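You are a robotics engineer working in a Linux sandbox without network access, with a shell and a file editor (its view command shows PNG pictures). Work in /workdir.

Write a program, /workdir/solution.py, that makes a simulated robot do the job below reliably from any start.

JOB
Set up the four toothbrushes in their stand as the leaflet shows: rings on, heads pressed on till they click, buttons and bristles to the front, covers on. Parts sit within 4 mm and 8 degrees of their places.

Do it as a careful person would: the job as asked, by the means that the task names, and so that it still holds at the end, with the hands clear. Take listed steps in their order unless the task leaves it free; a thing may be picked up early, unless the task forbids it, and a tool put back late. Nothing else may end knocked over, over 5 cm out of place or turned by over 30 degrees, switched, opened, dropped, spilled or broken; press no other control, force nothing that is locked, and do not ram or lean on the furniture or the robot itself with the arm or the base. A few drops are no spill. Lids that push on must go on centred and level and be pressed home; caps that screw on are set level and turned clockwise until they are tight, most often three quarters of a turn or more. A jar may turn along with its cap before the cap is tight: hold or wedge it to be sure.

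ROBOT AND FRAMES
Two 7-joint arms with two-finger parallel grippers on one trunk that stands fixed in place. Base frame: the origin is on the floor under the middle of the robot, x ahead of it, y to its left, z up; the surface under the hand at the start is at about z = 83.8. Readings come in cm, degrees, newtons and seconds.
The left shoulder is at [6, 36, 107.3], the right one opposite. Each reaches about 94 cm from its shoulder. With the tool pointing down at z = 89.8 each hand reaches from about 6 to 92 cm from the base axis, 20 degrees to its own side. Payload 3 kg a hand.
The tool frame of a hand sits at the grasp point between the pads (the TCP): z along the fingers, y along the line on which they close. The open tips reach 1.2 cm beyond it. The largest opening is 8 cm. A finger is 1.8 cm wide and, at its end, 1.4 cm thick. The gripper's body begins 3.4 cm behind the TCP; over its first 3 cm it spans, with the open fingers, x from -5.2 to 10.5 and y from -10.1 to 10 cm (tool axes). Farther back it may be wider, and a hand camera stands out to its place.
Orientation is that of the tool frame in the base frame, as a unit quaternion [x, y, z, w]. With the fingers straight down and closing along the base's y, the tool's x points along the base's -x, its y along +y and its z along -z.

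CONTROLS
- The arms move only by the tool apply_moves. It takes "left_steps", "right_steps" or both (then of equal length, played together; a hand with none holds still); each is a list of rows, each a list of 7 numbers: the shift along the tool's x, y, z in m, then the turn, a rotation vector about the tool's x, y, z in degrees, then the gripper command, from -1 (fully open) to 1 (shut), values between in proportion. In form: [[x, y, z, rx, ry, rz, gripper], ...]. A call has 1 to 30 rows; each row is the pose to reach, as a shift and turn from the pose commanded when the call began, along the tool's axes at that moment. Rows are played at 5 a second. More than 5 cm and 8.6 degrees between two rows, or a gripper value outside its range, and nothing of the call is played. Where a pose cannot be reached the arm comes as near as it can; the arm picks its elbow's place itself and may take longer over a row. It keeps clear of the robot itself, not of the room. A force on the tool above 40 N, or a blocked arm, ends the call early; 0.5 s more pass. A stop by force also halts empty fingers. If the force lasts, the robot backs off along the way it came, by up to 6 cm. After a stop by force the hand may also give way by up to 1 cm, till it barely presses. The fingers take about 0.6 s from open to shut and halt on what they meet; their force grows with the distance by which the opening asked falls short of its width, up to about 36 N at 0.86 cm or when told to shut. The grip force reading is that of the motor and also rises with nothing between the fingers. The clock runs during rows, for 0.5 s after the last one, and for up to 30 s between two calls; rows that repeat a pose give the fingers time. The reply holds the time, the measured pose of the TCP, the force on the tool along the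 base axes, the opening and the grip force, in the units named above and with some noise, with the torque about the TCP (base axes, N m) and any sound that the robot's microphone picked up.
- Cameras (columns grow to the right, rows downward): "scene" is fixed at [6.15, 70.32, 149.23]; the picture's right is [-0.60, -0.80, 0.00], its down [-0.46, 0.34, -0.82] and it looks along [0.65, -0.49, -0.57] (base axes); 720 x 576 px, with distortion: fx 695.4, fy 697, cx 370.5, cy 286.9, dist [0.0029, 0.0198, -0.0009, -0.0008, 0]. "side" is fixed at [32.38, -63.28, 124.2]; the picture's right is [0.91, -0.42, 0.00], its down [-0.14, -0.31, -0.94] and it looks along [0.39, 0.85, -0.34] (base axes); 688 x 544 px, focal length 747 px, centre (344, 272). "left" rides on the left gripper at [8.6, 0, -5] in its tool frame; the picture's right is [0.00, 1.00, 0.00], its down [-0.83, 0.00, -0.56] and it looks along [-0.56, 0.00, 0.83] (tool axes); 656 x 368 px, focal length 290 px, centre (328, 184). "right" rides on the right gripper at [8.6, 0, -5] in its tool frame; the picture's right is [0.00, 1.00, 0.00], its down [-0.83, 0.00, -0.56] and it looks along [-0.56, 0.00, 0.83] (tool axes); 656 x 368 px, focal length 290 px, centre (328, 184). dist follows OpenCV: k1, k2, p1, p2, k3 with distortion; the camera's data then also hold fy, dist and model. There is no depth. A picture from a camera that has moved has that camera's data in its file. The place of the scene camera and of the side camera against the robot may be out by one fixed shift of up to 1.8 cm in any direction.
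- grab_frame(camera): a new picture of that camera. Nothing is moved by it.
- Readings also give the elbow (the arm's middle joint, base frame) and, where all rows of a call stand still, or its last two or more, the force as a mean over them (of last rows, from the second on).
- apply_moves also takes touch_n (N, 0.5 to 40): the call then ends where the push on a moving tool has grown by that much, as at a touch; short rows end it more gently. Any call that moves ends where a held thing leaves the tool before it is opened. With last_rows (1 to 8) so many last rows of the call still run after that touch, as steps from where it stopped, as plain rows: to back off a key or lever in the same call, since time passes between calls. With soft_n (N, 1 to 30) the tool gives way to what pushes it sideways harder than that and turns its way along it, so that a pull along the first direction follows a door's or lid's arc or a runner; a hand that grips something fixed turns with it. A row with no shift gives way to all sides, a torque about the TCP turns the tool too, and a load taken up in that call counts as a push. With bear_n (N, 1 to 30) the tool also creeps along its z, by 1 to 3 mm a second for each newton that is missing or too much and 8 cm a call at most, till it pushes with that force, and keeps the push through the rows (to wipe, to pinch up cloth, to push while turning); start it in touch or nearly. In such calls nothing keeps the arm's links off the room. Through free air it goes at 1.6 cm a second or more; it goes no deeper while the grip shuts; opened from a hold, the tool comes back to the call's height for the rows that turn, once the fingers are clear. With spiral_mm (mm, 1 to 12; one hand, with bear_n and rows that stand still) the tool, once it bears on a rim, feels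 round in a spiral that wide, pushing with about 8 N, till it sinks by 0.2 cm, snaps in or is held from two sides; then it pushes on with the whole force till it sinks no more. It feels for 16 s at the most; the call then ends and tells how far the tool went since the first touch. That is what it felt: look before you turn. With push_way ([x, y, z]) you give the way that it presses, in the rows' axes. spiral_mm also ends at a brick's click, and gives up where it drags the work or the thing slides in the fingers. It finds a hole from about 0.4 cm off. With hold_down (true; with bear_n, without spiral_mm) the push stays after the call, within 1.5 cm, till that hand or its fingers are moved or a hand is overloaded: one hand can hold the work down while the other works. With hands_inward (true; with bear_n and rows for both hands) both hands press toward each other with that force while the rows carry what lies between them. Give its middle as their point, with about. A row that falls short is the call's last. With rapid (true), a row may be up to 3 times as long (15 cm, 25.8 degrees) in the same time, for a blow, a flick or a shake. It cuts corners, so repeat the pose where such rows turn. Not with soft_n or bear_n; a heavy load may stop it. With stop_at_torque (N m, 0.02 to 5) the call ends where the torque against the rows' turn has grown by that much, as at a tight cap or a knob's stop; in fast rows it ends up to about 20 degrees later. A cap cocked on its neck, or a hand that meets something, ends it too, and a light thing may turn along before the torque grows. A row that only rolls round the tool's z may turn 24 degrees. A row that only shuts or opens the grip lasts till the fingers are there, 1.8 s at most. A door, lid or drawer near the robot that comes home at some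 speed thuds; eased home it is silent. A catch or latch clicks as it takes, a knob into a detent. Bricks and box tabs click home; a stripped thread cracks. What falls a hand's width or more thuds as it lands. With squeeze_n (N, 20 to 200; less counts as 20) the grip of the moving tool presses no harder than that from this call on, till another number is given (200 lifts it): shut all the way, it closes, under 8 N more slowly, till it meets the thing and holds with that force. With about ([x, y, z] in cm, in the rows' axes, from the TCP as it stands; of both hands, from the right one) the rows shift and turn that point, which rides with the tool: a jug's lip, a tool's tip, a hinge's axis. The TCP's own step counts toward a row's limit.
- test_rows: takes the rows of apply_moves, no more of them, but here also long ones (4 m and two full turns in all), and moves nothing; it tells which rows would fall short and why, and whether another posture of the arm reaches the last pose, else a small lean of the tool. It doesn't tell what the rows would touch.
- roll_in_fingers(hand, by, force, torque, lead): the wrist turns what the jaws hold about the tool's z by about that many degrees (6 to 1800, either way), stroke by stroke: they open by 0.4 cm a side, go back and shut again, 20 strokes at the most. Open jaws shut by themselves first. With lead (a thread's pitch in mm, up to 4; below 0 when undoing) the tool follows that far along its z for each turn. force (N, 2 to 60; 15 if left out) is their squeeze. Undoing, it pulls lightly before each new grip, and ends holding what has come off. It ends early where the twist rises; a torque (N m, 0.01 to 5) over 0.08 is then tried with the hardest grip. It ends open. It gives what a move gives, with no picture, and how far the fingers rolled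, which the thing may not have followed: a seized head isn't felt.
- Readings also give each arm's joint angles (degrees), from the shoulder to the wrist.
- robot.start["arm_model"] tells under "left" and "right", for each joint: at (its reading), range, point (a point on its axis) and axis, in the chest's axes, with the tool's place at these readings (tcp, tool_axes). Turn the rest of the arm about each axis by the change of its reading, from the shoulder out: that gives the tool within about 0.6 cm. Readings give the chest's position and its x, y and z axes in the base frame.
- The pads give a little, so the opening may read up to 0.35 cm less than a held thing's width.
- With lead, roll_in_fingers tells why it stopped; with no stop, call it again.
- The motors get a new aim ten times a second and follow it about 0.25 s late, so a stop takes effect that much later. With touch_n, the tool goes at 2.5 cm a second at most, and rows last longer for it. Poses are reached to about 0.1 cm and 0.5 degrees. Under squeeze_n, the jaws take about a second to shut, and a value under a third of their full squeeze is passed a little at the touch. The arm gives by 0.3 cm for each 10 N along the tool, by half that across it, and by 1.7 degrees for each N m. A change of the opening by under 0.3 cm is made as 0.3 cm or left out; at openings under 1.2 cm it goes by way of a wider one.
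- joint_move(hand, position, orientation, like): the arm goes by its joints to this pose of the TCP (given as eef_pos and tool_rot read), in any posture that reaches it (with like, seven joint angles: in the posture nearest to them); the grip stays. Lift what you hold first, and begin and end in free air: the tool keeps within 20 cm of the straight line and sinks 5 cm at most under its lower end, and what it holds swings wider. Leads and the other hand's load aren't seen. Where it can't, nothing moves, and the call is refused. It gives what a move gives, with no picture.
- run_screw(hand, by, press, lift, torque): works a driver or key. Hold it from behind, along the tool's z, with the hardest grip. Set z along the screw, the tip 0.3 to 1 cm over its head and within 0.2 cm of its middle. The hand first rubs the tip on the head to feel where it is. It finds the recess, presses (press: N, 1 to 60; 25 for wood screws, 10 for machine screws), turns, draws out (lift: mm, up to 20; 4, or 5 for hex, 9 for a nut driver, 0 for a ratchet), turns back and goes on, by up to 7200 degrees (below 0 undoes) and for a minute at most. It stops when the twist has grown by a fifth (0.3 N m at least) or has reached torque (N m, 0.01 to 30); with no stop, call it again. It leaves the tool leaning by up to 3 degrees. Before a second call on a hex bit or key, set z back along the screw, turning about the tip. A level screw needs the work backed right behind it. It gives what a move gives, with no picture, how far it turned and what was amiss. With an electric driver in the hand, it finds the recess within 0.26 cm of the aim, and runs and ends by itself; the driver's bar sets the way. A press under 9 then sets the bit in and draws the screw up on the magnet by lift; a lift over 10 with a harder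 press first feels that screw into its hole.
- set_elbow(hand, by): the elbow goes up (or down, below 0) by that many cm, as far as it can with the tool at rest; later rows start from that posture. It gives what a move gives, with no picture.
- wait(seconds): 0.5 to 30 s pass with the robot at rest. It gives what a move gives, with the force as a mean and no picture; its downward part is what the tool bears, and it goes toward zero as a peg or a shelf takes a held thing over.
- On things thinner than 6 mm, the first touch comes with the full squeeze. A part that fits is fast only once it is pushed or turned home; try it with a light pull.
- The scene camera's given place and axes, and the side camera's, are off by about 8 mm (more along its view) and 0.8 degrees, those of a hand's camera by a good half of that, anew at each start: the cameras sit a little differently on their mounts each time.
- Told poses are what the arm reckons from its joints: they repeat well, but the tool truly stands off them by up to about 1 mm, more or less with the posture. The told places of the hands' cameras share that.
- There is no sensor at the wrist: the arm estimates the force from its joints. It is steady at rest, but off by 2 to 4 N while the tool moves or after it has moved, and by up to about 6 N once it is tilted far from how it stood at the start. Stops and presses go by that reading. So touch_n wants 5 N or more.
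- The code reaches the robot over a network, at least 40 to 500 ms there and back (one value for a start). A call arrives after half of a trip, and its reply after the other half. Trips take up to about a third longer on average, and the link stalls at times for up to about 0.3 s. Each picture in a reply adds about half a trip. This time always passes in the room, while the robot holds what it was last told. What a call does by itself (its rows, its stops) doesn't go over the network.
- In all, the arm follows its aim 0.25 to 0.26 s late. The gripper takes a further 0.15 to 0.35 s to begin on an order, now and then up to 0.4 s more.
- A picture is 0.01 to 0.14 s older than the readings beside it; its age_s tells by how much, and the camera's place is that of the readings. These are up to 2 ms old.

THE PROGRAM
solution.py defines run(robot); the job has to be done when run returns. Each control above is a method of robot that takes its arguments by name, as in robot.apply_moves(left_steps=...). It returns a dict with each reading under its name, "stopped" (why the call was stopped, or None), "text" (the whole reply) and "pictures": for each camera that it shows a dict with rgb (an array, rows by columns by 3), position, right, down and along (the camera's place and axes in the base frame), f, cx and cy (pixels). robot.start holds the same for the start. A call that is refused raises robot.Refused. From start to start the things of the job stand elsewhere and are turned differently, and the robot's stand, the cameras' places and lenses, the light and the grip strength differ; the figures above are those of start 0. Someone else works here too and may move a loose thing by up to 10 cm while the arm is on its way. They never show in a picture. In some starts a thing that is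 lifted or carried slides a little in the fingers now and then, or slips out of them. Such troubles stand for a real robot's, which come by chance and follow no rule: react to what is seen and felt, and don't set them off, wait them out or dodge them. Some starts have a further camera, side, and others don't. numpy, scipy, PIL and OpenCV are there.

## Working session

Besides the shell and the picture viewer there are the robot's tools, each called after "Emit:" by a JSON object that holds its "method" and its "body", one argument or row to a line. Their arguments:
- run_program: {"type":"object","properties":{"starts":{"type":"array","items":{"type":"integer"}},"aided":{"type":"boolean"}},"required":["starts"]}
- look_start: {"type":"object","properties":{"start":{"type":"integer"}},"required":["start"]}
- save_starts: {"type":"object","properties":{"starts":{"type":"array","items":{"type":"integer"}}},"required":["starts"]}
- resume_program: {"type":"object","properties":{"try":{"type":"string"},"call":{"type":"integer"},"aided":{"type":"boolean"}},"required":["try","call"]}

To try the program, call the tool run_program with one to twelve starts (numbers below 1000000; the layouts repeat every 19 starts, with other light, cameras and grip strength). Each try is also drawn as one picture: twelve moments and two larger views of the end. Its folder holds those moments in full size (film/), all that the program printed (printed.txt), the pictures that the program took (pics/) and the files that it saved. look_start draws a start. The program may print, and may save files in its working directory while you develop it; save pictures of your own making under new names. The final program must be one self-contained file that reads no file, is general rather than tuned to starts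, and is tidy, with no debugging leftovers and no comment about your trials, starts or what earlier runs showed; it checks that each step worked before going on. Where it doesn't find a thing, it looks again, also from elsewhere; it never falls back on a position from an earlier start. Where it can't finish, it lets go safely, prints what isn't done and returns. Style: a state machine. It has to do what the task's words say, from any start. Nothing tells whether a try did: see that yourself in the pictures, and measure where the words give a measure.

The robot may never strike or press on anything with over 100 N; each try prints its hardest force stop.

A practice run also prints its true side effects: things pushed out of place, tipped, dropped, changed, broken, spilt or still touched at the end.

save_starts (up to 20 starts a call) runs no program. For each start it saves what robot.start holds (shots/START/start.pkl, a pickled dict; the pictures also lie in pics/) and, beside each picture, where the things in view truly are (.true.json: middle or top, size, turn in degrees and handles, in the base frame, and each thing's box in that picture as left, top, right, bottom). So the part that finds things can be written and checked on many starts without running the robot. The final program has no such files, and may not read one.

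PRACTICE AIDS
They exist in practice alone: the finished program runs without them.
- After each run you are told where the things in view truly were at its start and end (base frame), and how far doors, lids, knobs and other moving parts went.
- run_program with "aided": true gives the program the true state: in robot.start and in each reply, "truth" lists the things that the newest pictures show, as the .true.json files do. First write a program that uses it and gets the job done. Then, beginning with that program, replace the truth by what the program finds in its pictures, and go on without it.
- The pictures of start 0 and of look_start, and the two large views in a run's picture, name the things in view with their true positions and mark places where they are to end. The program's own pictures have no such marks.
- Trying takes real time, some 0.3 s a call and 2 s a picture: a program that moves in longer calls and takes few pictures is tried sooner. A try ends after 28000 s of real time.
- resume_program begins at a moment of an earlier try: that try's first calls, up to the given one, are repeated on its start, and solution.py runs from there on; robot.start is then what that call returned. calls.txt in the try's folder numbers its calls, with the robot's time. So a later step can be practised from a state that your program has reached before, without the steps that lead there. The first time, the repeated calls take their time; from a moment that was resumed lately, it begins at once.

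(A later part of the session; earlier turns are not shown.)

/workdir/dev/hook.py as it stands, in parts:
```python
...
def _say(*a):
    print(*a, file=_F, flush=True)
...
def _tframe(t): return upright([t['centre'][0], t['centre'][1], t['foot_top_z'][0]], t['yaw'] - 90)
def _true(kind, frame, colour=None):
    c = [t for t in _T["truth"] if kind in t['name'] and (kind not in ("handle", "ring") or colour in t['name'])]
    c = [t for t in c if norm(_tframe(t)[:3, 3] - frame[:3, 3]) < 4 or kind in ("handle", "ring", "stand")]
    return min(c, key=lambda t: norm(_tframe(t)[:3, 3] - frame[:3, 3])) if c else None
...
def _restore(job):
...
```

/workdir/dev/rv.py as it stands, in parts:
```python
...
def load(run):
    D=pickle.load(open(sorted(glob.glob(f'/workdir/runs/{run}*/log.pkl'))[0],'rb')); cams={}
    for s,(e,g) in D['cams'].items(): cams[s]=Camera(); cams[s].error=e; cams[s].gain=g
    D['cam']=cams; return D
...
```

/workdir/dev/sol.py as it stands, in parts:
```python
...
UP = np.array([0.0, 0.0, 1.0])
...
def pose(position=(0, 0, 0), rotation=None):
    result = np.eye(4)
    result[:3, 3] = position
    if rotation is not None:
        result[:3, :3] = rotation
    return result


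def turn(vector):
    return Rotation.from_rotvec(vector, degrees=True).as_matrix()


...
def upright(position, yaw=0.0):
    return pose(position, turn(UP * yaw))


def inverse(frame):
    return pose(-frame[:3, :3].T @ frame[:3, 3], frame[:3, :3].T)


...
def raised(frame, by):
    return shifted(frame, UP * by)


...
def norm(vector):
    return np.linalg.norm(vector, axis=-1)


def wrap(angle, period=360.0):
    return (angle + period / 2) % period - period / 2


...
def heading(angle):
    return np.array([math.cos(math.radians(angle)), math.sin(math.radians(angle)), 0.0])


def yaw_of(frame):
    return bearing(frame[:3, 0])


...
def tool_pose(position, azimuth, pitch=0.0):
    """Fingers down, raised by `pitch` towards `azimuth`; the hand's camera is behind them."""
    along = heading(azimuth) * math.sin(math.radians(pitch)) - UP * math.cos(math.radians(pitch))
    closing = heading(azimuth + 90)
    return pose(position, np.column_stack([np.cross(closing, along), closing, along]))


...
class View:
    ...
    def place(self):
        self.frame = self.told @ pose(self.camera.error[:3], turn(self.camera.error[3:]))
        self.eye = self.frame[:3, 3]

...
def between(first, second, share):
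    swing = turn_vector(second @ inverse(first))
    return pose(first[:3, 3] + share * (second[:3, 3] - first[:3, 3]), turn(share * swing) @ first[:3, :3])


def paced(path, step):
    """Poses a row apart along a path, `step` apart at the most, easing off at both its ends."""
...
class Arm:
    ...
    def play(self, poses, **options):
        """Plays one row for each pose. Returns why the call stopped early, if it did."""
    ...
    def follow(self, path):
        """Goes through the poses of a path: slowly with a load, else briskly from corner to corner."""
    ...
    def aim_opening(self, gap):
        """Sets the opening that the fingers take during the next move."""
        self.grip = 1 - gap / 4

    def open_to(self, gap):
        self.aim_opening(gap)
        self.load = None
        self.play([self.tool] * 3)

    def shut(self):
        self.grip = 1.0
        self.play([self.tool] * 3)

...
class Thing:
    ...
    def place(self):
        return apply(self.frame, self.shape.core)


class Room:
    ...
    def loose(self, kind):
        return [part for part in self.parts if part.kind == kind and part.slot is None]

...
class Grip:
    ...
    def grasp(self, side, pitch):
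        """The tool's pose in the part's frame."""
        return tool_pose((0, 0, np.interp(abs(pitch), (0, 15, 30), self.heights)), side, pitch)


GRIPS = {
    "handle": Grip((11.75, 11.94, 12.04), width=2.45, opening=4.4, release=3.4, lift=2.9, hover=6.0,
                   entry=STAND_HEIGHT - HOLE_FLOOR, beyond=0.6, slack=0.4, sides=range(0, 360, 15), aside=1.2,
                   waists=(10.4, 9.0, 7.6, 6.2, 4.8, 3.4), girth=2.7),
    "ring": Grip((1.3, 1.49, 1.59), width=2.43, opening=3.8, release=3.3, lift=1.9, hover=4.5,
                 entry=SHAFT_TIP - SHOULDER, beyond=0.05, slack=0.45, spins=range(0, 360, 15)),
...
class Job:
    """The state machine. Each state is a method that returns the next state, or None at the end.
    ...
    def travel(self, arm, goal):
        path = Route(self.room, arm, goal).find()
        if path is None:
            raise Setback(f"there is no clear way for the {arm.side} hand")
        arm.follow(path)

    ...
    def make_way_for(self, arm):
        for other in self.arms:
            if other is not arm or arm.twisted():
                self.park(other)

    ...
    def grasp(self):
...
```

```bash
cd /workdir; sed -n 292,312p src/40_room.py; ls runs/032_start21 runs/032_start21/film; grep -n "^1[34][0-9] " runs/032_start21/calls.txt | cut -c1-260 | head -20
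```

```text
GRIPS = {
    "handle": Grip((11.75, 11.94, 12.04), width=2.45, opening=4.4, release=3.4, lift=2.9, hover=6.0,
                   entry=STAND_HEIGHT - HOLE_FLOOR, beyond=0.6, slack=0.4, sides=range(0, 360, 15), aside=1.2,
                   waists=(10.4, 9.0, 7.6, 6.2, 4.8, 3.4), girth=2.7),
    "ring": Grip((1.3, 1.49, 1.59), width=2.43, opening=3.8, release=3.3, lift=1.9, hover=4.5,
                 entry=SHAFT_TIP - SHOULDER, beyond=0.05, slack=0.45, spins=range(0, 360, 15)),
    # A head's neck has eight sides. The fingers take it by two flats, where it can't turn.
    "head": Grip((4.6, 4.6, 4.6), width=0.7, opening=3.4, release=3.0, lift=2.9, hover=5.7,
                 entry=SHAFT_TIP - COLLAR, beyond=0.0, slack=1.7, sides=tuple(np.arange(22.5, 360, 45)),
                 waists=(4.5, 1.4), girth=1.7),
    "cover": Grip((2.2, 2.39, 2.49), width=2.23, opening=3.8, release=3.1, lift=1.5, hover=4.5,
                  entry=2.25, beyond=0.05, slack=0.6, spins=(0, 90, 180, 270),
                  waists=(COVER_HEIGHT / 2,), girth=2.5, swings=(74, 62)),
}
PITCHES = (0, 10, 20, 25, 30, 35, -10, -20)
STEEP_PITCHES = (39, 43, -32, -45)
TIPPING_PITCHES = (26, 22, 18, 12, 5, -30, -36, -42, -47)
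SHIFTING_PITCHES = (0, 12, 25, -12, -25, -38)
SLANTS = (0, 12, -12, 24, -24)
RELAY_COST = 8.0
runs/032_start21:
calls.txt
cp.pkl
dev.txt
film
film.png
log.pkl
pics
printed.txt
solution.py

runs/032_start21/film:
00_0s.png
01_39s.png
02_108s.png
03_142s.png
04_178s.png
05_229s.png
06_341s.png
07_424s.png
08_576s.png
09_763s.png
10_1074s.png
11_1249s.png
130:130 347.8 s grab_frame
131:131 354.5 s apply_moves
132:132 355.6 s apply_moves
133:133 355.8 s grab_frame
134:134 357.0 s apply_moves
135:135 360.3 s apply_moves
136:136 362.0 s apply_moves
137:137 363.3 s apply_moves
138:138 369.0 s apply_moves
139:139 370.7 s apply_moves
140:140 371.8 s apply_moves
141:141 378.0 s apply_moves
142:142 378.2 s grab_frame
143:143 380.8 s apply_moves
144:144 381.1 s grab_frame
145:145 384.7 s apply_moves
146:146 384.9 s grab_frame
147:147 388.5 s apply_moves
148:148 388.7 s grab_frame
149:149 392.4 s apply_moves
```

```bash
cd /workdir; export OMP_NUM_THREADS=1; cat dev/t8.py; python3 - <<'E'
import pickle,numpy as np
d=pickle.load(open('runs/032_start21/log.pkl','rb'))
print(d['ground'].keys()); print({k:v for k,v in d['ground'].items() if np.isscalar(v)})
for i in (33,34,35,36):
    l=d['log'][i]; print(i,l['time'],[ (t['name'],np.round(t['centre'],1),t['tilt']) for t in l['truth'] if 'yellow' in t['name']])
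E
```

```text
"""draw the carry lanes: t8.py runs"""
import sys; sys.path.insert(0,'/workdir/dev')
from t5 import *
ims=[]; S=7; COL=dict(handle=(0,0,0),ring=(0,160,0),head=(220,0,0),cover=(0,0,255))
for name,D in runs(sys.argv[2:]):
    R=mkroom(D); P=[]; im=np.full((46*S,116*S,3),255,np.uint8); px=lambda p:(int((68-p[1])*S),int((99-p[0])*S))
    for p in Obstacles(R).points[::3]: cv2.circle(im,px(p),1,(190,190,190),-1)
    cv2.line(im,px((R.ground.edge,70)),px((R.ground.edge,-60)),(0,0,0)); n,o=R.ground.backdrop
    w=lambda y:(-(o+n[2]*R.ground.height+n[1]*y)/n[0],y); cv2.line(im,px(w(70)),px(w(-60)),(200,120,0))
    play(R,name,P)
    for k,C,Z in P:
        for c,z in zip(C,Z): cv2.circle(im,px(c),1 if z<4 else 2,COL[k],-1)
    cv2.putText(im,name,(5,15),0,.5,(0,0,0)); ims.append(im)
save(np.vstack(ims),sys.argv[1])
dict_keys(['points', 'height', 'edge', 'backdrop', 'off_tray', 'bare'])
{'height': 83.8, 'edge': np.float64(65.25242400195702)}
33 355.6 [('yellow marker ring', array([76.4, 47.6, 85. ]), 0)]
34 378.0 []
35 380.8 []
36 384.7 []
```

View /workdir/runs/032_start21/film/06_341s.png

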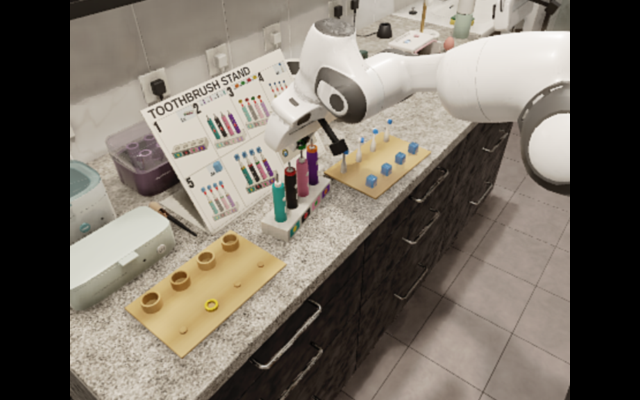

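```bash
cd /workdir; for f in runs/0[12][0-9]_*/printed.txt runs/03*/printed.txt; do d=$(dirname $f); if grep -q -i "slipped\|slid in" $f; then if ! grep -q "drops" $d/solution.py; then echo "$(basename $d): $(grep -i 'slipped\|slid in' $f | sed 's/Setback: the //; s/ the fingers.//' | tr '\n' ';') => $(tail -1 $f | cut -c1-60)"; fi; fi; done; echo; ls runs | wc -l; for f in runs/0[23]*/dev.txt; do if ! grep -q "drops" $(dirname $f)/solution.py; then grep -H -A4 "left the tool" $f | grep "play" | sed 's/runs\///; s/dev.txt//' | cut -c1-170; fi; done
```

```text
016_start2: teal handle slipped out of; => <run_path>.Setback: the right arm didn't get through: None
020_start2: green ring slipped out of;head slipped out of;head slipped out of; => Not done: the cover of brush 3 from the left isn't fitted.
020_start7: purple handle slipped out of;black handle slid in; => Not done: the cover of brush 4 from the left isn't fitted.
021_start2: purple handle slid in; => All four brushes are set up.
027_start21: red ring slipped out of;cover slipped out of;cover slipped out of; => All four brushes are set up.
028_start37: black handle slid in; => All four brushes are set up.
030_start103: cover slipped out of; => All four brushes are set up.
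032_start21: yellow ring slipped out of; => Not done: the cover of brush 1 from the left isn't fitted.
032_start37: head slipped out of; => All four brushes are set up.
032_start40: black handle slid in; => All four brushes are set up.
032_start45: cover slipped out of; => All four brushes are set up.
032_start7: purple handle slid in; => All four brushes are set up.

96
020_start2/:      play t=300.6 {} n=30 at [79.55 32.97 97.46] left [-2.76 19.62 -5.05] F [-0.1 -1.3  0.8] gap 0.0 heard 'thud' row 5 (left hand): the held thing left the 
020_start2/:      play t=519.3 {} n=28 at [70.57  3.76 90.22] left [ 0.01 -0.21  0.35] F [ 2.5 -1.3  0.2] gap 0.0 heard '' row 25 (right hand): the held thing left the to
020_start2/-      play t=521.0 {} n=3 at [70.52  3.76 90.23] left [-0.05  0.    0.01] F [ 3.9 -1.   0.3] gap 3.0 heard 'thud' 
020_start2/:      play t=766.3 {} n=29 at [ 81.98   3.37 100.79] left [-0.19 -9.74 -4.06] F [ 0.1 -0.6  1.1] gap 0.0 heard 'thud' row 16 (left hand): the held thing left 
020_start7/:      play t=208.7 {} n=29 at [66.72 36.87 99.46] left [-1.03 16.26  1.58] F [1.7 0.6 0.7] gap 0.0 heard '' row 12 (left hand): the held thing left the tool
020_start7/-      play t=210.5 {} n=3 at [66.73 36.86 99.47] left [ 0.01 -0.01  0.01] F [1.7 0.5 0.7] gap 3.39 heard 'thud, thud, thud, thud' 
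020_start7/:      play t=370.6 {} n=5 at [70.5  43.41 99.28] left [ 0.01  0.   -0.03] F [ 0.9  0.7 -1.6] gap 0.45 heard '' row 5 (left hand): the held thing left the tool
021_start2/:      play t=100.5 {} n=5 at [85.34 47.36 99.35] left [-0.02  0.04 -0.  ] F [-0.1  1.   1.6] gap 0.42 heard '' row 5 (left hand): the held thing left the tool
027_start21/:      play t=299.3 {} n=28 at [73.11 22.35 92.4 ] left [-8.31  3.9  -9.44] F [ 0.3 -1.   0.6] gap 0.0 heard '' row 14 (left hand): the held thing left the to
027_start21/:      play t=824.6 {} n=29 at [ 76.87 -10.14  88.36] left [  0.78 -16.79  -9.8 ] F [ 0.  -0.1  4.1] gap 0.0 heard '' row 17 (left hand): the held thing left 
027_start21/:      play t=1111.5 {} n=23 at [77.7  -2.41 88.53] left [ 2.7  -6.41  1.53] F [ 0.7 -1.1  0.2] gap 0.0 heard '' row 15 (right hand): the held thing left the 
028_start37/:      play t=183.8 {} n=5 at [83.01 44.12 99.25] left [-0.03  0.03 -0.05] F [-2.4  0.1 -1. ] gap 0.43 heard '' row 5 (left hand): the held thing left the too
032_start21/:      play t=369.0 {} n=29 at [72.05 27.54 87.5 ] left [ -4.88   4.52 -13.12] F [ 2.3 -0.9  1.7] gap 0.0 heard '' row 19 (left hand): the held thing left the
032_start21/-      play t=370.7 {} n=3 at [72.05 27.58 87.46] left [ 0.    0.04 -0.04] F [ 2.1 -0.7  1.4] gap 3.3 heard 'thud' 
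032_start37/:      play t=572.1 {} n=29 at [78.17 -4.26 92.17] left [ -3.35  -3.22 -10.65] F [ 0.3 -1.3  0.7] gap 0.0 heard '' row 21 (right hand): the held thing left th
032_start40/:      play t=181.6 {} n=5 at [85.59 54.16 99.54] left [0.04 0.02 0.  ] F [ 1.  -0.6 -0.5] gap 0.41 heard '' row 5 (left hand): the held thing left the tool
032_start45/:      play t=552.0 {} n=16 at [ 68.95   2.63 103.01] left [-5.67 -0.31 -4.95] F [ 0.2 -1.2 -2.1] gap 0.0 heard 'thud' row 4 (right hand): the held thing left
032_start7/:      play t=157.1 {} n=30 at [68.57 -1.2  99.24] left [-1.87  0.71 -0.88] F [-0.1  1.3 -0.4] gap 0.45 heard '' row 27 (left hand): the held thing left the to
```

```bash
cd /workdir; cat src/10_shapes.py; grep -n "== call" runs/032_start2/dev.txt | grep head; cat dev/build.py; cat dev/resume.txt
```

```text
# --------------------------------------------------------------------------- shapes

class Piece:
    """A convex body of one colour. A `skin` is only seen; it is no obstacle."""

    def __init__(self, colour, points, skin=False):
        hull = ConvexHull(points)
        self.colour = colour
        self.skin = skin
        self.points = hull.points[hull.vertices]
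        self.planes = np.unique(hull.equations.round(6), axis=0)
        self.middle = (self.points.min(0) + self.points.max(0)) / 2
        self.half = self.points.max(0) - self.middle
        self.radius = norm(self.points - self.middle).max()
        self.faces = hull.points[hull.simplices]

    def distance(self, points):
        return (points @ self.planes[:, :3].T + self.planes[:, 3]).max(-1)

    def entry(self, eye, rays):
        """How far unit rays from `eye` go till they meet the piece; infinite if they miss."""
        found = np.full(len(rays), np.inf)
        near = norm(np.cross(rays, self.middle - eye)) < self.radius
        if near.any():
            slope = rays[near] @ self.planes[:, :3].T
            slope[np.abs(slope) < 1e-9] = 1e-9
            crossing = -(self.planes[:, :3] @ eye + self.planes[:, 3]) / slope
            first = np.where(slope < 0, crossing, 0.0).max(1)
            last = np.where(slope > 0, crossing, np.inf).min(1)
            found[near] = np.where(first < last, first, np.inf)
        return found

    def surface(self, step):
        """Points all over the piece, about `step` apart."""
        points = [self.points]
        for corners in self.faces:
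            count = int(norm(corners - np.roll(corners, 1, 0)).max() / step) + 1
            shares = [(i, j, count - i - j) for i in range(count + 1) for j in range(count + 1 - i)]
            points.append(np.array(shares) @ corners / count)
        points = np.vstack(points)
        return points[np.unique(np.round(points / (0.6 * step)), axis=0, return_index=True)[1]]


def circle(radius, z=0.0, count=32):
    angles = np.arange(count) * 2 * np.pi / count
    return np.column_stack([radius * np.cos(angles), radius * np.sin(angles), np.full(count, z)])


def lathe(*profile):
    """Round about z, through (height, radius) pairs."""
    return np.vstack([circle(radius, z) for z, radius in profile])


def disc(radius, back, front, y, z):
    """Round about a line along x."""
    return lathe((back, radius), (front, radius))[:, [2, 0, 1]] + [0, y, z]


def box(xs, ys, zs):
    return np.array(list(itertools.product(xs, ys, zs)), float)


def rounded_square(half, corner, z):
    rim = circle(corner, z, 16) @ turn(UP * 11.25).T
    return rim + np.sign(rim) * [half - corner, half - corner, 0]


class Shape:
    """Pieces; the first is the one by whose colour the thing is found."""

    def __init__(self, pieces, step=0.4):
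        self.pieces = pieces
        self.solids = [piece for piece in pieces if not piece.skin]
        self.corners = np.vstack([piece.points for piece in self.solids])
        self.middle = (self.corners.min(0) + self.corners.max(0)) / 2
        self.core = pieces[0].middle
        self.step = step

    def cloud(self):
        return np.vstack([piece.surface(self.step) for piece in self.solids])

    def samples(self):
        """For each colour, some points of the surface that show it, and their normals."""
        groups = {}
        for piece in self.pieces:
            points = piece.surface(piece.radius / 12)
            normals = piece.planes[(points @ piece.planes[:, :3].T + piece.planes[:, 3]).argmax(1), :3]
            bare = np.all([other.distance(points + 0.02 * normals) > 0 for other in self.pieces], axis=0)
            groups.setdefault(piece.colour, []).append(np.hstack([points, normals])[bare])
        groups = {colour: np.vstack(rows) for colour, rows in groups.items() if colour not in ("steel", "mouth")}
        return {colour: np.random.default_rng(0).permutation(rows)[:120].reshape(-1, 2, 3).swapaxes(0, 1)
                for colour, rows in groups.items()}

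    def distance(self, points):
        """Least distance of the points from the shape; below 0 where one is inside."""
        least = np.inf
        for piece in self.solids:
            near = points[(np.abs(points - piece.middle) < piece.half + 2.5).all(1)]
            if len(near):
                least = min(least, piece.distance(near).min())
        return least


TRAY_HEIGHT = 0.8
STAND_HALF, STAND_HEIGHT = (3.5, 10.4), 3.6
HOLE_PITCH, HOLE_PLACES = 5.0, (-7.5, -2.5, 2.5, 7.5)
HOLE_FLOOR = 0.9
SHOULDER = 12.0
COLLAR = 12.8
SHAFT_TIP = 14.9
RING_HEIGHT = 0.72
BRISTLE_HEIGHT = 6.5
COVER_HEIGHT = 2.5
COVER_SEAT = (0.33, 0.0, 5.0)
HANDLE_COLOURS = ("teal", "black", "pink", "purple")
RING_COLOURS = ("yellow", "red", "green", "orange")


def handle_shape(colour):
    return Shape([
        Piece(colour, lathe((0, 1.25), (0.3, 1.31), (10.0, 1.33), (SHOULDER, 1.24))),
        Piece("white", lathe((SHOULDER, 0.75), (COLLAR, 0.75))),
        Piece("steel", lathe((COLLAR, 0.23), (14.55, 0.23), (SHAFT_TIP, 0.14))),
        Piece("button", disc(0.49, 1.1, 1.38, 0, 8.7), skin=True),
        Piece("button", box((1.1, 1.38), (-0.2, 0.2), (5.0, 6.5)), skin=True)])


def ring_shape(colour):
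    return Shape([
        Piece(colour, lathe((0, 1.25), (RING_HEIGHT, 1.25))),
        Piece("opening", lathe((RING_HEIGHT - 0.01, 0.82), (RING_HEIGHT + 0.01, 0.82)), skin=True)])


def head_shape(colour):
    return Shape([
        Piece(colour, disc(0.69, 0.27, 1.04, 0, BRISTLE_HEIGHT)),
        Piece("white", lathe((0, 0.89), (2.2, 0.76), (3.3, 0.42))),
        Piece("white", lathe((3.3, 0.42), (4.4, 0.37))),
        Piece("white", lathe((4.4, 0.37), (5.9, 0.3))),
        Piece("white", disc(0.69, -0.3, 0.27, 0, BRISTLE_HEIGHT))], step=0.3)


def cover_shape(colour):
    return Shape([
        Piece(colour, np.vstack([
            rounded_square(1.11, 0.42, 0), rounded_square(1.14, 0.44, 0.2),
            rounded_square(1.14, 0.44, COVER_HEIGHT - 0.18), rounded_square(1.09, 0.38, COVER_HEIGHT - 0.05),
            rounded_square(0.96, 0.22, COVER_HEIGHT)])),
        Piece("mouth", np.vstack([rounded_square(0.95, 0.25, z) for z in (-0.01, 0.01)]), skin=True)])


def stand_shape(colour):
    pieces = [Piece(colour, box((-3.5, 3.5), (y - 2.9, y + 2.9), (0, STAND_HEIGHT))) for y in HOLE_PLACES]
    for y in HOLE_PLACES:
        mouth = lathe((STAND_HEIGHT, 1.43), (STAND_HEIGHT + 0.01, 1.43)) + [0, y, 0]
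        pieces.append(Piece("hole", mouth, skin=True))
    shape = Shape(pieces, step=0.8)
    shape.core = shape.middle
    return shape


@functools.cache
def shape_of(kind, colour):
    makers = {"handle": handle_shape, "ring": ring_shape, "head": head_shape, "cover": cover_shape,
              "stand": stand_shape}
    return makers[kind](colour)


@functools.cache
def post_shape(radius, height):
    return Shape([Piece("wood", lathe((0, radius), (height, radius))[::2])], step=0.5)


FINGER_TIP = 1.2
HAND_BODY = [
    Piece("hand", np.vstack([box((-2.2, 2.2), (-9.7, 9.7), (-3.4,)),
                             box((-2.7, 2.7), (-10.2, 10.2), (-4.2,)),
                             box((-3.2, 3.2), (-10.3, 10.3), (-10.0,))])),
    Piece("hand", box((-5.2, -2.5), (-3.5, 3.5), (-9.0, -4.4))),
    Piece("hand", np.vstack([box((7.2, 11.2), (-1.7, 1.7), (-8.2, -6.0)),
                             box((8.6, 10.0), (-1.7, 1.7), (-4.3,))])),
    Piece("hand", np.vstack([box((3.0,), (-1, 1), (-10.0, -8.0)), box((8.0,), (-1, 1), (-8.0, -6.0))])),
    Piece("hand", lathe((-26.0, 6.5), (-10.0, 6.5))[::2])]
HAND_CORNERS = np.vstack([piece.points for piece in HAND_BODY])


@functools.cache
def gripper_shape(gap, margin=0.0):
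    """The hand at this opening, in the tool frame, with fingers stouter by `margin`."""
    half, wide = gap / 2, 0.9 + margin
    pad = box((-wide, wide), (half - margin, half + 1.4 + margin), (-0.65 - margin, FINGER_TIP + margin))
    shank = np.vstack([box((-wide, wide), (half + 0.7 - margin, half + 1.5 + margin), (-0.65,)),
                       box((-wide - 0.15, wide + 0.15), (half + 1.6 - margin, half + 2.7 + margin), (-2.3,))])
    root = box((-wide - 0.15, wide + 0.15), (half + 1.1, half + 2.7 + margin), (-3.5, -2.3))
    fingers = [Piece("hand", part * [1, side, 1]) for side in (-1, 1) for part in (pad, shank, root)]
    return Shape(fingers + HAND_BODY)
60:== call 148 t=364 cpu=73 head at [ 80.73 -22.42  84.61] -> 0 [75.  11.  83.8] right side 22 pitch 25 cost 6.9
66:== call 162 t=400 cpu=74 head at [75.  11.  83.8] -> 0  left side -22 pitch 25 cost 2.4
75:== call 179 t=443 cpu=79 head at [ 81.12 -15.86  84.6 ] -> 2 [75.   6.  83.8] right side 22 pitch 20 cost 8.1
81:== call 193 t=477 cpu=81 head at [75.   6.  83.8] -> 2  left side 22 pitch 30 cost 3.6
94:== call 219 t=530 cpu=105 head at [81.77 -2.69 84.64] -> 1 [71.   7.  83.8] right side 22 pitch 10 cost 12.5
100:== call 234 t=585 cpu=107 head at [71.   7.  83.8] -> 1  left side -68 pitch 10 cost 5.2
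109:== call 252 t=629 cpu=110 head at [81.44 -9.24 84.61] -> 3  right side 22 pitch 35 cost 7.7
import glob,sys
src=''.join(open(f).read() for f in sorted(glob.glob('/workdir/src/*.py')))
open('/workdir/dev/sol.py','w').write(src)
if len(sys.argv)>1:
    open('/workdir/solution.py','w').write(src+''.join('\n\n'+open(f).read() for f in sys.argv[1:] if f!='final'))
023_start16 88
```

```bash
cd /workdir; sed -n 109,122p runs/032_start2/dev.txt | cut -c1-200; cat > dev/exh.py <<'E'
def _exp(self):
    room = self.room; arm = self.arms[1]
    part = min(room.loose("head"), key=lambda p: norm(p.place[:2] - [81.44, -9.24]))
    grip = GRIPS["head"]; self.make_way_for(arm); arm.aim_opening(3.4)
    yaw0 = yaw_of(part.frame)
    self.travel(arm, raised(part.frame @ grip.grasp(202.5, 35), 5.7))
    def true():
        _T["truth"] = self.robot.grab_frame(camera=arm.side)["truth"]
        t = _true("head", part.frame); return _tframe(t), t
    fr, t = true(); _say("truth", t)
    foot0 = fr[:3, 3] - part.frame[:3, 3]
    base = part.frame.copy()
    arm.follow([raised(part.frame @ grip.grasp(202.5, 35), 2)])
    rng = np.random.default_rng(1)
    offs = [(rng.uniform(-.25, .25), rng.uniform(-.25, .25), rng.uniform(-.12, .12), rng.uniform(-6, 6)) for _ in range(12)]
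    for name, back, h, mode in VARIANTS:
        for dx, dy, dz, dyaw in offs:
            fr, t0 = true()
            frame = upright(base[:3, 3], yaw_of(fr))
            az = yaw_of(fr) + 202.5 + dyaw
            goal = tool_pose(base[:3, 3] + UP * (h + dz) + heading(az) * (dx + back) + heading(az + 90) * dy, az, 35)
            arm.play([between(arm.tool, goal, s) for s in (.25, .5, .75, 1, 1, 1)])
            if mode == "fast": arm.shut()
            stopped = arm.readings["stopped"]
            fr1, t1 = true(); gap = arm.gap
            _say(f"{name} off {dx:.2f} {dy:.2f} {dz:.2f} {dyaw:.0f}: turn {wrap(t1['yaw'] - t0['yaw'] - dyaw):.0f} tilt {t0['tilt']}->{t1['tilt']} gap {gap} F {np.array(arm.readings['right_ft_force'])} c {np.array(t1['centre']) - t['centre']} {stopped or ''}")
            back_by = wrap(yaw0 - yaw_of(fr1))
            if abs(back_by) > 6:
                about = pose(base[:3, 3]); start = arm.tool
                arm.play([about @ pose(rotation=turn(UP * back_by * s)) @ inverse(about) @ start for s in np.linspace(0, 1, 9)[1:]])
            arm.open_to(3.4)
    raise SystemExit
VARIANTS = [("base", 0, 4.6, "fast"), ("back", 0.4, 4.8, "fast"), ("high", 0, 4.78, "fast"), ("low", 0, 4.42, "fast")]
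def _survey3(self):
    _T["job"] = self; _restore(self)
    try: _exp(self)
    except SystemExit: pass
    self.finish = lambda: None
    return None
Job.survey = _survey3
E
python3 dev/build.py dev/hook.py dev/exh.py; echo '032_start2 252' > dev/resume.txt
```

```text
== call 252 t=629 cpu=110 head at [81.44 -9.24 84.61] -> 3  right side 22 pitch 35 cost 7.7
    sight_loose #52 head d [ 0.06  0.12 -0.01] -3 err [ 0.2  0.1 -0. ] 2 lean 0.3/0
      play t=647.8 {'touch_n': 6} n=17 at [81.48 -9.09 89.17] left [-0.02  0.   -0.03] F [-0.1 -1.5  1.4] gap 3.37 heard '' 
    sight_held #53 head s 0.95/99 d [-0.02  0.1  -0.08] [ 0.43 -0.32 -0.  ] err [ 0.48  0.14 -0.03] 36 lean 0.7/3
    sight_fitted #53 purple handle s 0.90/146 own 0.98 b 0.76 d [ 0.21  0.22 -0.05] -1 err [0.18 0.08 0.  ] -1 lean 0.2/0
      play t=661.4 {'touch_n': 6} n=9 at [ 83.24   8.53 103.41] left [0.04 0.02 1.31] F [ 2.6 -1.3 -0.3] gap 0.7 heard '' row 6 (right hand): TOUCH
      play t=666.2 {'touch_n': 30} n=21 at [ 83.19   8.52 102.1 ] left [-0.01  0.01  1.8 ] F [ 2.  -2.  21.4] gap 0.69 heard 'snap' 
      play t=667.2 {} n=2 at [ 83.18   8.53 102.12] left [-0.01  0.01 -1.63] F [ 2.8 -3.8  2.6] gap 0.69 heard '' 
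    sight_fitted #54 head s 0.77/206 own 0.98 b 0.00 d [ 0.21  0.01 -0.05] -36 err [ 0.46  0.09 -0.05] 1 lean 0.0/2
  twist
      REACH right row 6 (row 6: the arm is stretched; short by 0.3 cm and 7.0 degrees) [38.8, 63.7, -20.8, 31.0, 4.6, 54.9, 25.1] [32.6, -18.41, 114.4]
  !! twist Setback("the right arm didn't get through: it fell short")
  recover
  survey
```

Emit:
{"method": "resume_program", "body": {
  "try": "032_start2",
  "call": 252,
  "aided": true
}}

```text
start 2: the program ran to its end; ended at 738 s after 85 calls; force stops 1, the hardest at 40 N; side effects: none; picture: runs/036_start2/film.png
truly, at the start (base frame, cm): toothbrush stand middle [81.7, 15.9, 85.6], turned -80.0 degrees; teal toothbrush handle middle [85.4, 40.9, 92.0], turned -90.0 degrees; yellow marker ring middle [76.4, 47.6, 85.0], turned -90.0 degrees; blue brush cover middle [72.7, -2.1, 85.8], turned -93.0 degrees; black toothbrush handle middle [85.4, 54.1, 92.0], turned -90.0 degrees; red marker ring middle [74.8, 33.0, 85.0], turned -53.0 degrees; blue brush cover middle [72.4, -8.7, 85.8], turned -93.0 degrees; pink toothbrush handle middle [85.3, 34.3, 92.0], turned -90.0 degrees; green marker ring middle [76.4, 54.2, 85.0], turned -90.0 degrees; blue brush cover middle [72.0, -15.3, 85.8], turned -93.0 degrees; purple toothbrush handle middle [85.4, 47.5, 92.0], turned -90.0 degrees; orange marker ring middle [76.4, 41.0, 85.0], turned -90.0 degrees; blue brush cover middle [71.7, -21.9, 85.8], turned -93.0 degrees; white brush head middle [81.6, -2.6, 88.2], turned -93.0 degrees; white brush head middle [81.3, -9.2, 88.2], turned -53.0 degrees; white brush head middle [81.0, -15.7, 88.2], turned -123.0 degrees
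truly, at the end (base frame, cm): toothbrush stand middle [81.7, 15.9, 85.6], turned -80.0 degrees; teal toothbrush handle middle [80.5, 23.4, 92.1], turned -81.0 degrees; yellow marker ring middle [80.4, 23.4, 97.1], turned -106.0 degrees; blue brush cover middle [72.8, -2.3, 85.8], turned -94.0 degrees; black toothbrush handle middle [81.4, 18.4, 92.1], turned -80.0 degrees; red marker ring middle [81.4, 18.4, 97.1], turned -89.0 degrees; blue brush cover middle [72.4, -8.9, 85.8], turned -93.0 degrees; pink toothbrush handle middle [82.3, 13.5, 92.1], turned -83.0 degrees; green marker ring middle [82.3, 13.4, 97.1], turned -133.0 degrees; blue brush cover middle [72.0, -15.4, 85.8], turned -93.0 degrees; purple toothbrush handle middle [83.0, 8.5, 92.1], turned -80.0 degrees; orange marker ring middle [83.1, 8.5, 97.1], turned -95.0 degrees; blue brush cover middle [71.6, -22.0, 85.8], turned -93.0 degrees; white brush head middle [81.3, 18.4, 101.1], turned -80.0 degrees; white brush head middle [81.3, -9.5, 88.2], turned 25.0 degrees; white brush head middle [82.2, 13.4, 101.1], turned -80.0 degrees
Setback: row 1 steps farther than a row can; nothing moved.
Setback: row 1 steps farther than a row can; nothing moved.
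Setback: row 1 steps farther than a row can; nothing moved.
Setback: row 1 steps farther than a row can; nothing moved.
Setback: row 1 steps farther than a row can; nothing moved.
Setback: row 1 steps farther than a row can; nothing moved.
Setback: row 1 steps farther than a row can; nothing moved.
Setback: row 1 steps farther than a row can; nothing moved.
Setback: row 1 steps farther than a row can; nothing moved.
Not done: the head of brush 4 from the left isn't fitted.
Not done: the cover of brush 1 from the left isn't fitted.
Not done: the cover of brush 2 from the left isn't fitted.
Not done: the cover of brush 3 from the left isn't fitted.
Not done: the cover of brush 4 from the left isn't fitted.
```

```bash
cd /workdir; cat runs/036_start2/dev.txt | cut -c1-220 | head -60
```

```text
truth {'name': 'white brush head', 'centre': [81.3, -9.2, 88.2], 'size': [1.8, 1.9, 7.2], 'yaw': -53.0, 'tilt': 0, 'foot_top_z': [84.6, 91.8]}
base off 0.01 0.23 -0.09 5: turn -3 tilt 0->1 gap 0.77 F [ 0.5 -2.4  0.6] c [-0.2  0.1  0. ] 
base off -0.09 -0.04 0.08 -1: turn 1 tilt 0->0 gap 0.67 F [ 1.1 -1.4  2.3] c [ 0.  -0.1  0. ] 
base off 0.02 -0.24 0.06 0: turn -0 tilt 0->0 gap 0.67 F [ 0.8 -1.8  2.8] c [ 0.2 -0.2  0. ] 
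base off -0.09 0.14 -0.05 -1: turn -3 tilt 0->1 gap 0.68 F [ 4.3 -1.4  1.4] c [-0.1  0.   0. ] 
base off -0.18 -0.05 -0.07 -3: turn -12 tilt 0->2 gap 0.63 F [ 0.3 -0.7  4.7] c [0.2 0.1 0. ] 
base off 0.13 -0.11 -0.00 6: turn -5 tilt 0->0 gap 0.72 F [-0.5 -2.8  1. ] c [0.1 0.  0. ] 
base off 0.23 0.11 0.01 -3: turn 75 tilt 0->3 gap 0.68 F [ 3.1 -1.4  1.9] c [-0.1 -0.4  0. ] 
  recover
truth {'name': 'white brush head', 'centre': [81.3, -9.5, 88.2], 'size': [1.8, 1.9, 7.2], 'yaw': 25.0, 'tilt': 0, 'foot_top_z': [84.6, 91.8]}
      play t=690.8 {} n=6 at [81.48 -9.23 91.22] left [0.18 0.18 2.1 ] F [ 2.4 -1.9 -0.5] gap 3.38 heard '' 
  recover
truth {'name': 'white brush head', 'centre': [81.3, -9.5, 88.2], 'size': [1.8, 1.9, 7.2], 'yaw': 25.0, 'tilt': 0, 'foot_top_z': [84.6, 91.8]}
      play t=696.2 {} n=6 at [81.41 -9.24 91.22] left [0.11 0.17 2.1 ] F [ 0.6  0.1 -0.7] gap 3.38 heard '' 
  recover
truth {'name': 'white brush head', 'centre': [81.3, -9.5, 88.2], 'size': [1.8, 1.9, 7.2], 'yaw': 25.0, 'tilt': 0, 'foot_top_z': [84.6, 91.8]}
      play t=701.5 {} n=6 at [81.47 -9.24 91.25] left [0.17 0.17 2.13] F [ 2.1 -1.2  1.4] gap 3.38 heard '' 
  recover
truth {'name': 'white brush head', 'centre': [81.3, -9.5, 88.2], 'size': [1.8, 1.9, 7.2], 'yaw': 25.0, 'tilt': 0, 'foot_top_z': [84.6, 91.8]}
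      play t=706.9 {} n=6 at [81.49 -9.26 91.25] left [0.19 0.15 2.13] F [-1.1 -1.   1.4] gap 3.38 heard '' 
  recover
truth {'name': 'white brush head', 'centre': [81.3, -9.5, 88.2], 'size': [1.8, 1.9, 7.2], 'yaw': 25.0, 'tilt': 0, 'foot_top_z': [84.6, 91.8]}
      play t=712.3 {} n=6 at [81.41 -9.21 91.22] left [0.11 0.2  2.1 ] F [ 0.8 -1.   1.6] gap 3.38 heard '' 
  recover
truth {'name': 'white brush head', 'centre': [81.3, -9.5, 88.2], 'size': [1.8, 1.9, 7.2], 'yaw': 25.0, 'tilt': 0, 'foot_top_z': [84.6, 91.8]}
      play t=717.7 {} n=6 at [81.41 -9.24 91.25] left [0.11 0.17 2.13] F [ 1.9 -1.8 -0.3] gap 3.38 heard '' 
  recover
truth {'name': 'white brush head', 'centre': [81.3, -9.5, 88.2], 'size': [1.8, 1.9, 7.2], 'yaw': 25.0, 'tilt': 0, 'foot_top_z': [84.6, 91.8]}
      play t=723.1 {} n=6 at [81.41 -9.3  91.23] left [0.11 0.11 2.11] F [ 0.8 -0.5  0.2] gap 3.38 heard '' 
  recover
truth {'name': 'white brush head', 'centre': [81.3, -9.5, 88.2], 'size': [1.8, 1.9, 7.2], 'yaw': 25.0, 'tilt': 0, 'foot_top_z': [84.6, 91.8]}
      play t=728.8 {} n=6 at [81.45 -9.23 91.16] left [0.15 0.18 2.04] F [ 3.  -1.8  0.4] gap 3.38 heard '' 
  recover
end t=738 cpu=10 pics=0 setbacks=9
```

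```bash
cd /workdir; cat > dev/exh.py <<'E'
def _exp(self):
    room = self.room; arm = self.arms[1]
    part = min(room.loose("head"), key=lambda p: norm(p.place[:2] - [81.44, -9.24]))
    grip = GRIPS["head"]; self.make_way_for(arm); arm.aim_opening(3.4)
    yaw0 = yaw_of(part.frame)
    self.travel(arm, raised(part.frame @ grip.grasp(202.5, 35), 5.7))
    def true():
        _T["truth"] = self.robot.grab_frame(camera=arm.side)["truth"]
        t = _true("head", part.frame); return _tframe(t), t
    fr, t = true(); _say("truth", t)
    base = fr.copy(); base[:2, 3] = part.frame[:2, 3] + [-0.08, 0.05]
    _say("base", base[:3, 3], "seen", part.frame[:3, 3])
    arm.follow([raised(part.frame @ grip.grasp(202.5, 35), 2)])
    t0 = t
    for pitch, side, h, dx, dy, mode in TRIALS:
        fr, t0 = true()
        foot = np.array([*(np.array(t0["centre"][:2]) * .5 + base[:2, 3] * .5), base[2, 3]])
        az = yaw_of(fr) + 180 + side
        goal = tool_pose(foot + UP * h + heading(az) * dx + heading(az + 90) * dy, az, pitch)
        arm.play([*paced([arm.tool, goal], 1.0), goal, goal])
        if mode == "fast": arm.shut()
        else:
            arm.grip = 1.0; arm.play([arm.tool] * 2, squeeze_n=20); arm.play([arm.tool] * 2, squeeze_n=200)
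        stopped = arm.readings["stopped"]
        fr1, t1 = true(); gap = arm.gap
        _say(f"T {pitch} {side} h {h} dx {dx} dy {dy} {mode}: turn {wrap(t1['yaw'] - t0['yaw']):.0f} tilt {t0['tilt']}->{t1['tilt']} gap {gap} F {np.array(arm.readings['right_ft_force'])} c {np.array(t1['centre']) - t['centre']} {stopped or ''}")
        back_by = wrap(yaw0 - yaw_of(fr1))
        if abs(back_by) > 8:
            about = pose(foot); start = arm.tool
            arm.play([about @ pose(rotation=turn(UP * back_by * s)) @ inverse(about) @ start for s in np.linspace(0, 1, int(abs(back_by) / 6) + 3)[1:]])
        arm.open_to(3.4)
TRIALS = [(35, 22.5, h, dx, dy, "fast") for h in (4.6, 4.8, 4.4) for dx in (-.5, -.3, -.1, .1, .25, .45) for dy in (-.18, .18)]
TRIALS += [(35, 22.5, 4.6, dx, dy, "soft") for dx in (-.3, -.1, .1, .25, .45) for dy in (-.18, .18)]
def _survey3(self):
    _T["job"] = self; _restore(self); self.finish = lambda: None
    try: _exp(self)
    except Exception as e: _say("ERR", repr(e))
    return None
Job.survey = _survey3
E
python3 dev/build.py dev/hook.py dev/exh.py; cat dev/resume.txt
```

```text
032_start2 252
```

Emit:
{"method": "resume_program", "body": {
  "try": "032_start2",
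  "call": 252,
  "aided": true
}}

```text
start 2: the program ran to its end; ended at 894 s after 257 calls; force stops 1, the hardest at 40 N; side effects: none; picture: runs/037_start2/film.png
truly, at the start (base frame, cm): toothbrush stand middle [81.7, 15.9, 85.6], turned -80.0 degrees; teal toothbrush handle middle [85.4, 40.9, 92.0], turned -90.0 degrees; yellow marker ring middle [76.4, 47.6, 85.0], turned -90.0 degrees; blue brush cover middle [72.7, -2.1, 85.8], turned -93.0 degrees; black toothbrush handle middle [85.4, 54.1, 92.0], turned -90.0 degrees; red marker ring middle [74.8, 33.0, 85.0], turned -53.0 degrees; blue brush cover middle [72.4, -8.7, 85.8], turned -93.0 degrees; pink toothbrush handle middle [85.3, 34.3, 92.0], turned -90.0 degrees; green marker ring middle [76.4, 54.2, 85.0], turned -90.0 degrees; blue brush cover middle [72.0, -15.3, 85.8], turned -93.0 degrees; purple toothbrush handle middle [85.4, 47.5, 92.0], turned -90.0 degrees; orange marker ring middle [76.4, 41.0, 85.0], turned -90.0 degrees; blue brush cover middle [71.7, -21.9, 85.8], turned -93.0 degrees; white brush head middle [81.6, -2.6, 88.2], turned -93.0 degrees; white brush head middle [81.3, -9.2, 88.2], turned -53.0 degrees; white brush head middle [81.0, -15.7, 88.2], turned -123.0 degrees
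truly, at the end (base frame, cm): toothbrush stand middle [81.7, 15.9, 85.6], turned -80.0 degrees; teal toothbrush handle middle [80.5, 23.4, 92.1], turned -81.0 degrees; yellow marker ring middle [80.4, 23.4, 97.1], turned -106.0 degrees; blue brush cover middle [73.1, -0.5, 85.8], turned -92.0 degrees; black toothbrush handle middle [81.4, 18.4, 92.1], turned -80.0 degrees; red marker ring middle [81.4, 18.4, 97.1], turned -89.0 degrees; blue brush cover middle [73.3, -7.1, 85.8], turned -90.0 degrees; pink toothbrush handle middle [82.3, 13.5, 92.1], turned -83.0 degrees; green marker ring middle [82.3, 13.4, 97.1], turned -133.0 degrees; blue brush cover middle [73.4, -13.7, 85.8], turned -89.0 degrees; purple toothbrush handle middle [83.0, 8.5, 92.1], turned -80.0 degrees; orange marker ring middle [83.1, 8.5, 97.1], turned -95.0 degrees; blue brush cover middle [73.4, -20.2, 85.8], turned -89.0 degrees; white brush head middle [81.3, 18.4, 101.1], turned -80.0 degrees; white brush head middle [82.1, -6.8, 88.2], turned -49.0 degrees; white brush head middle [82.2, 13.4, 101.1], turned -80.0 degrees
```

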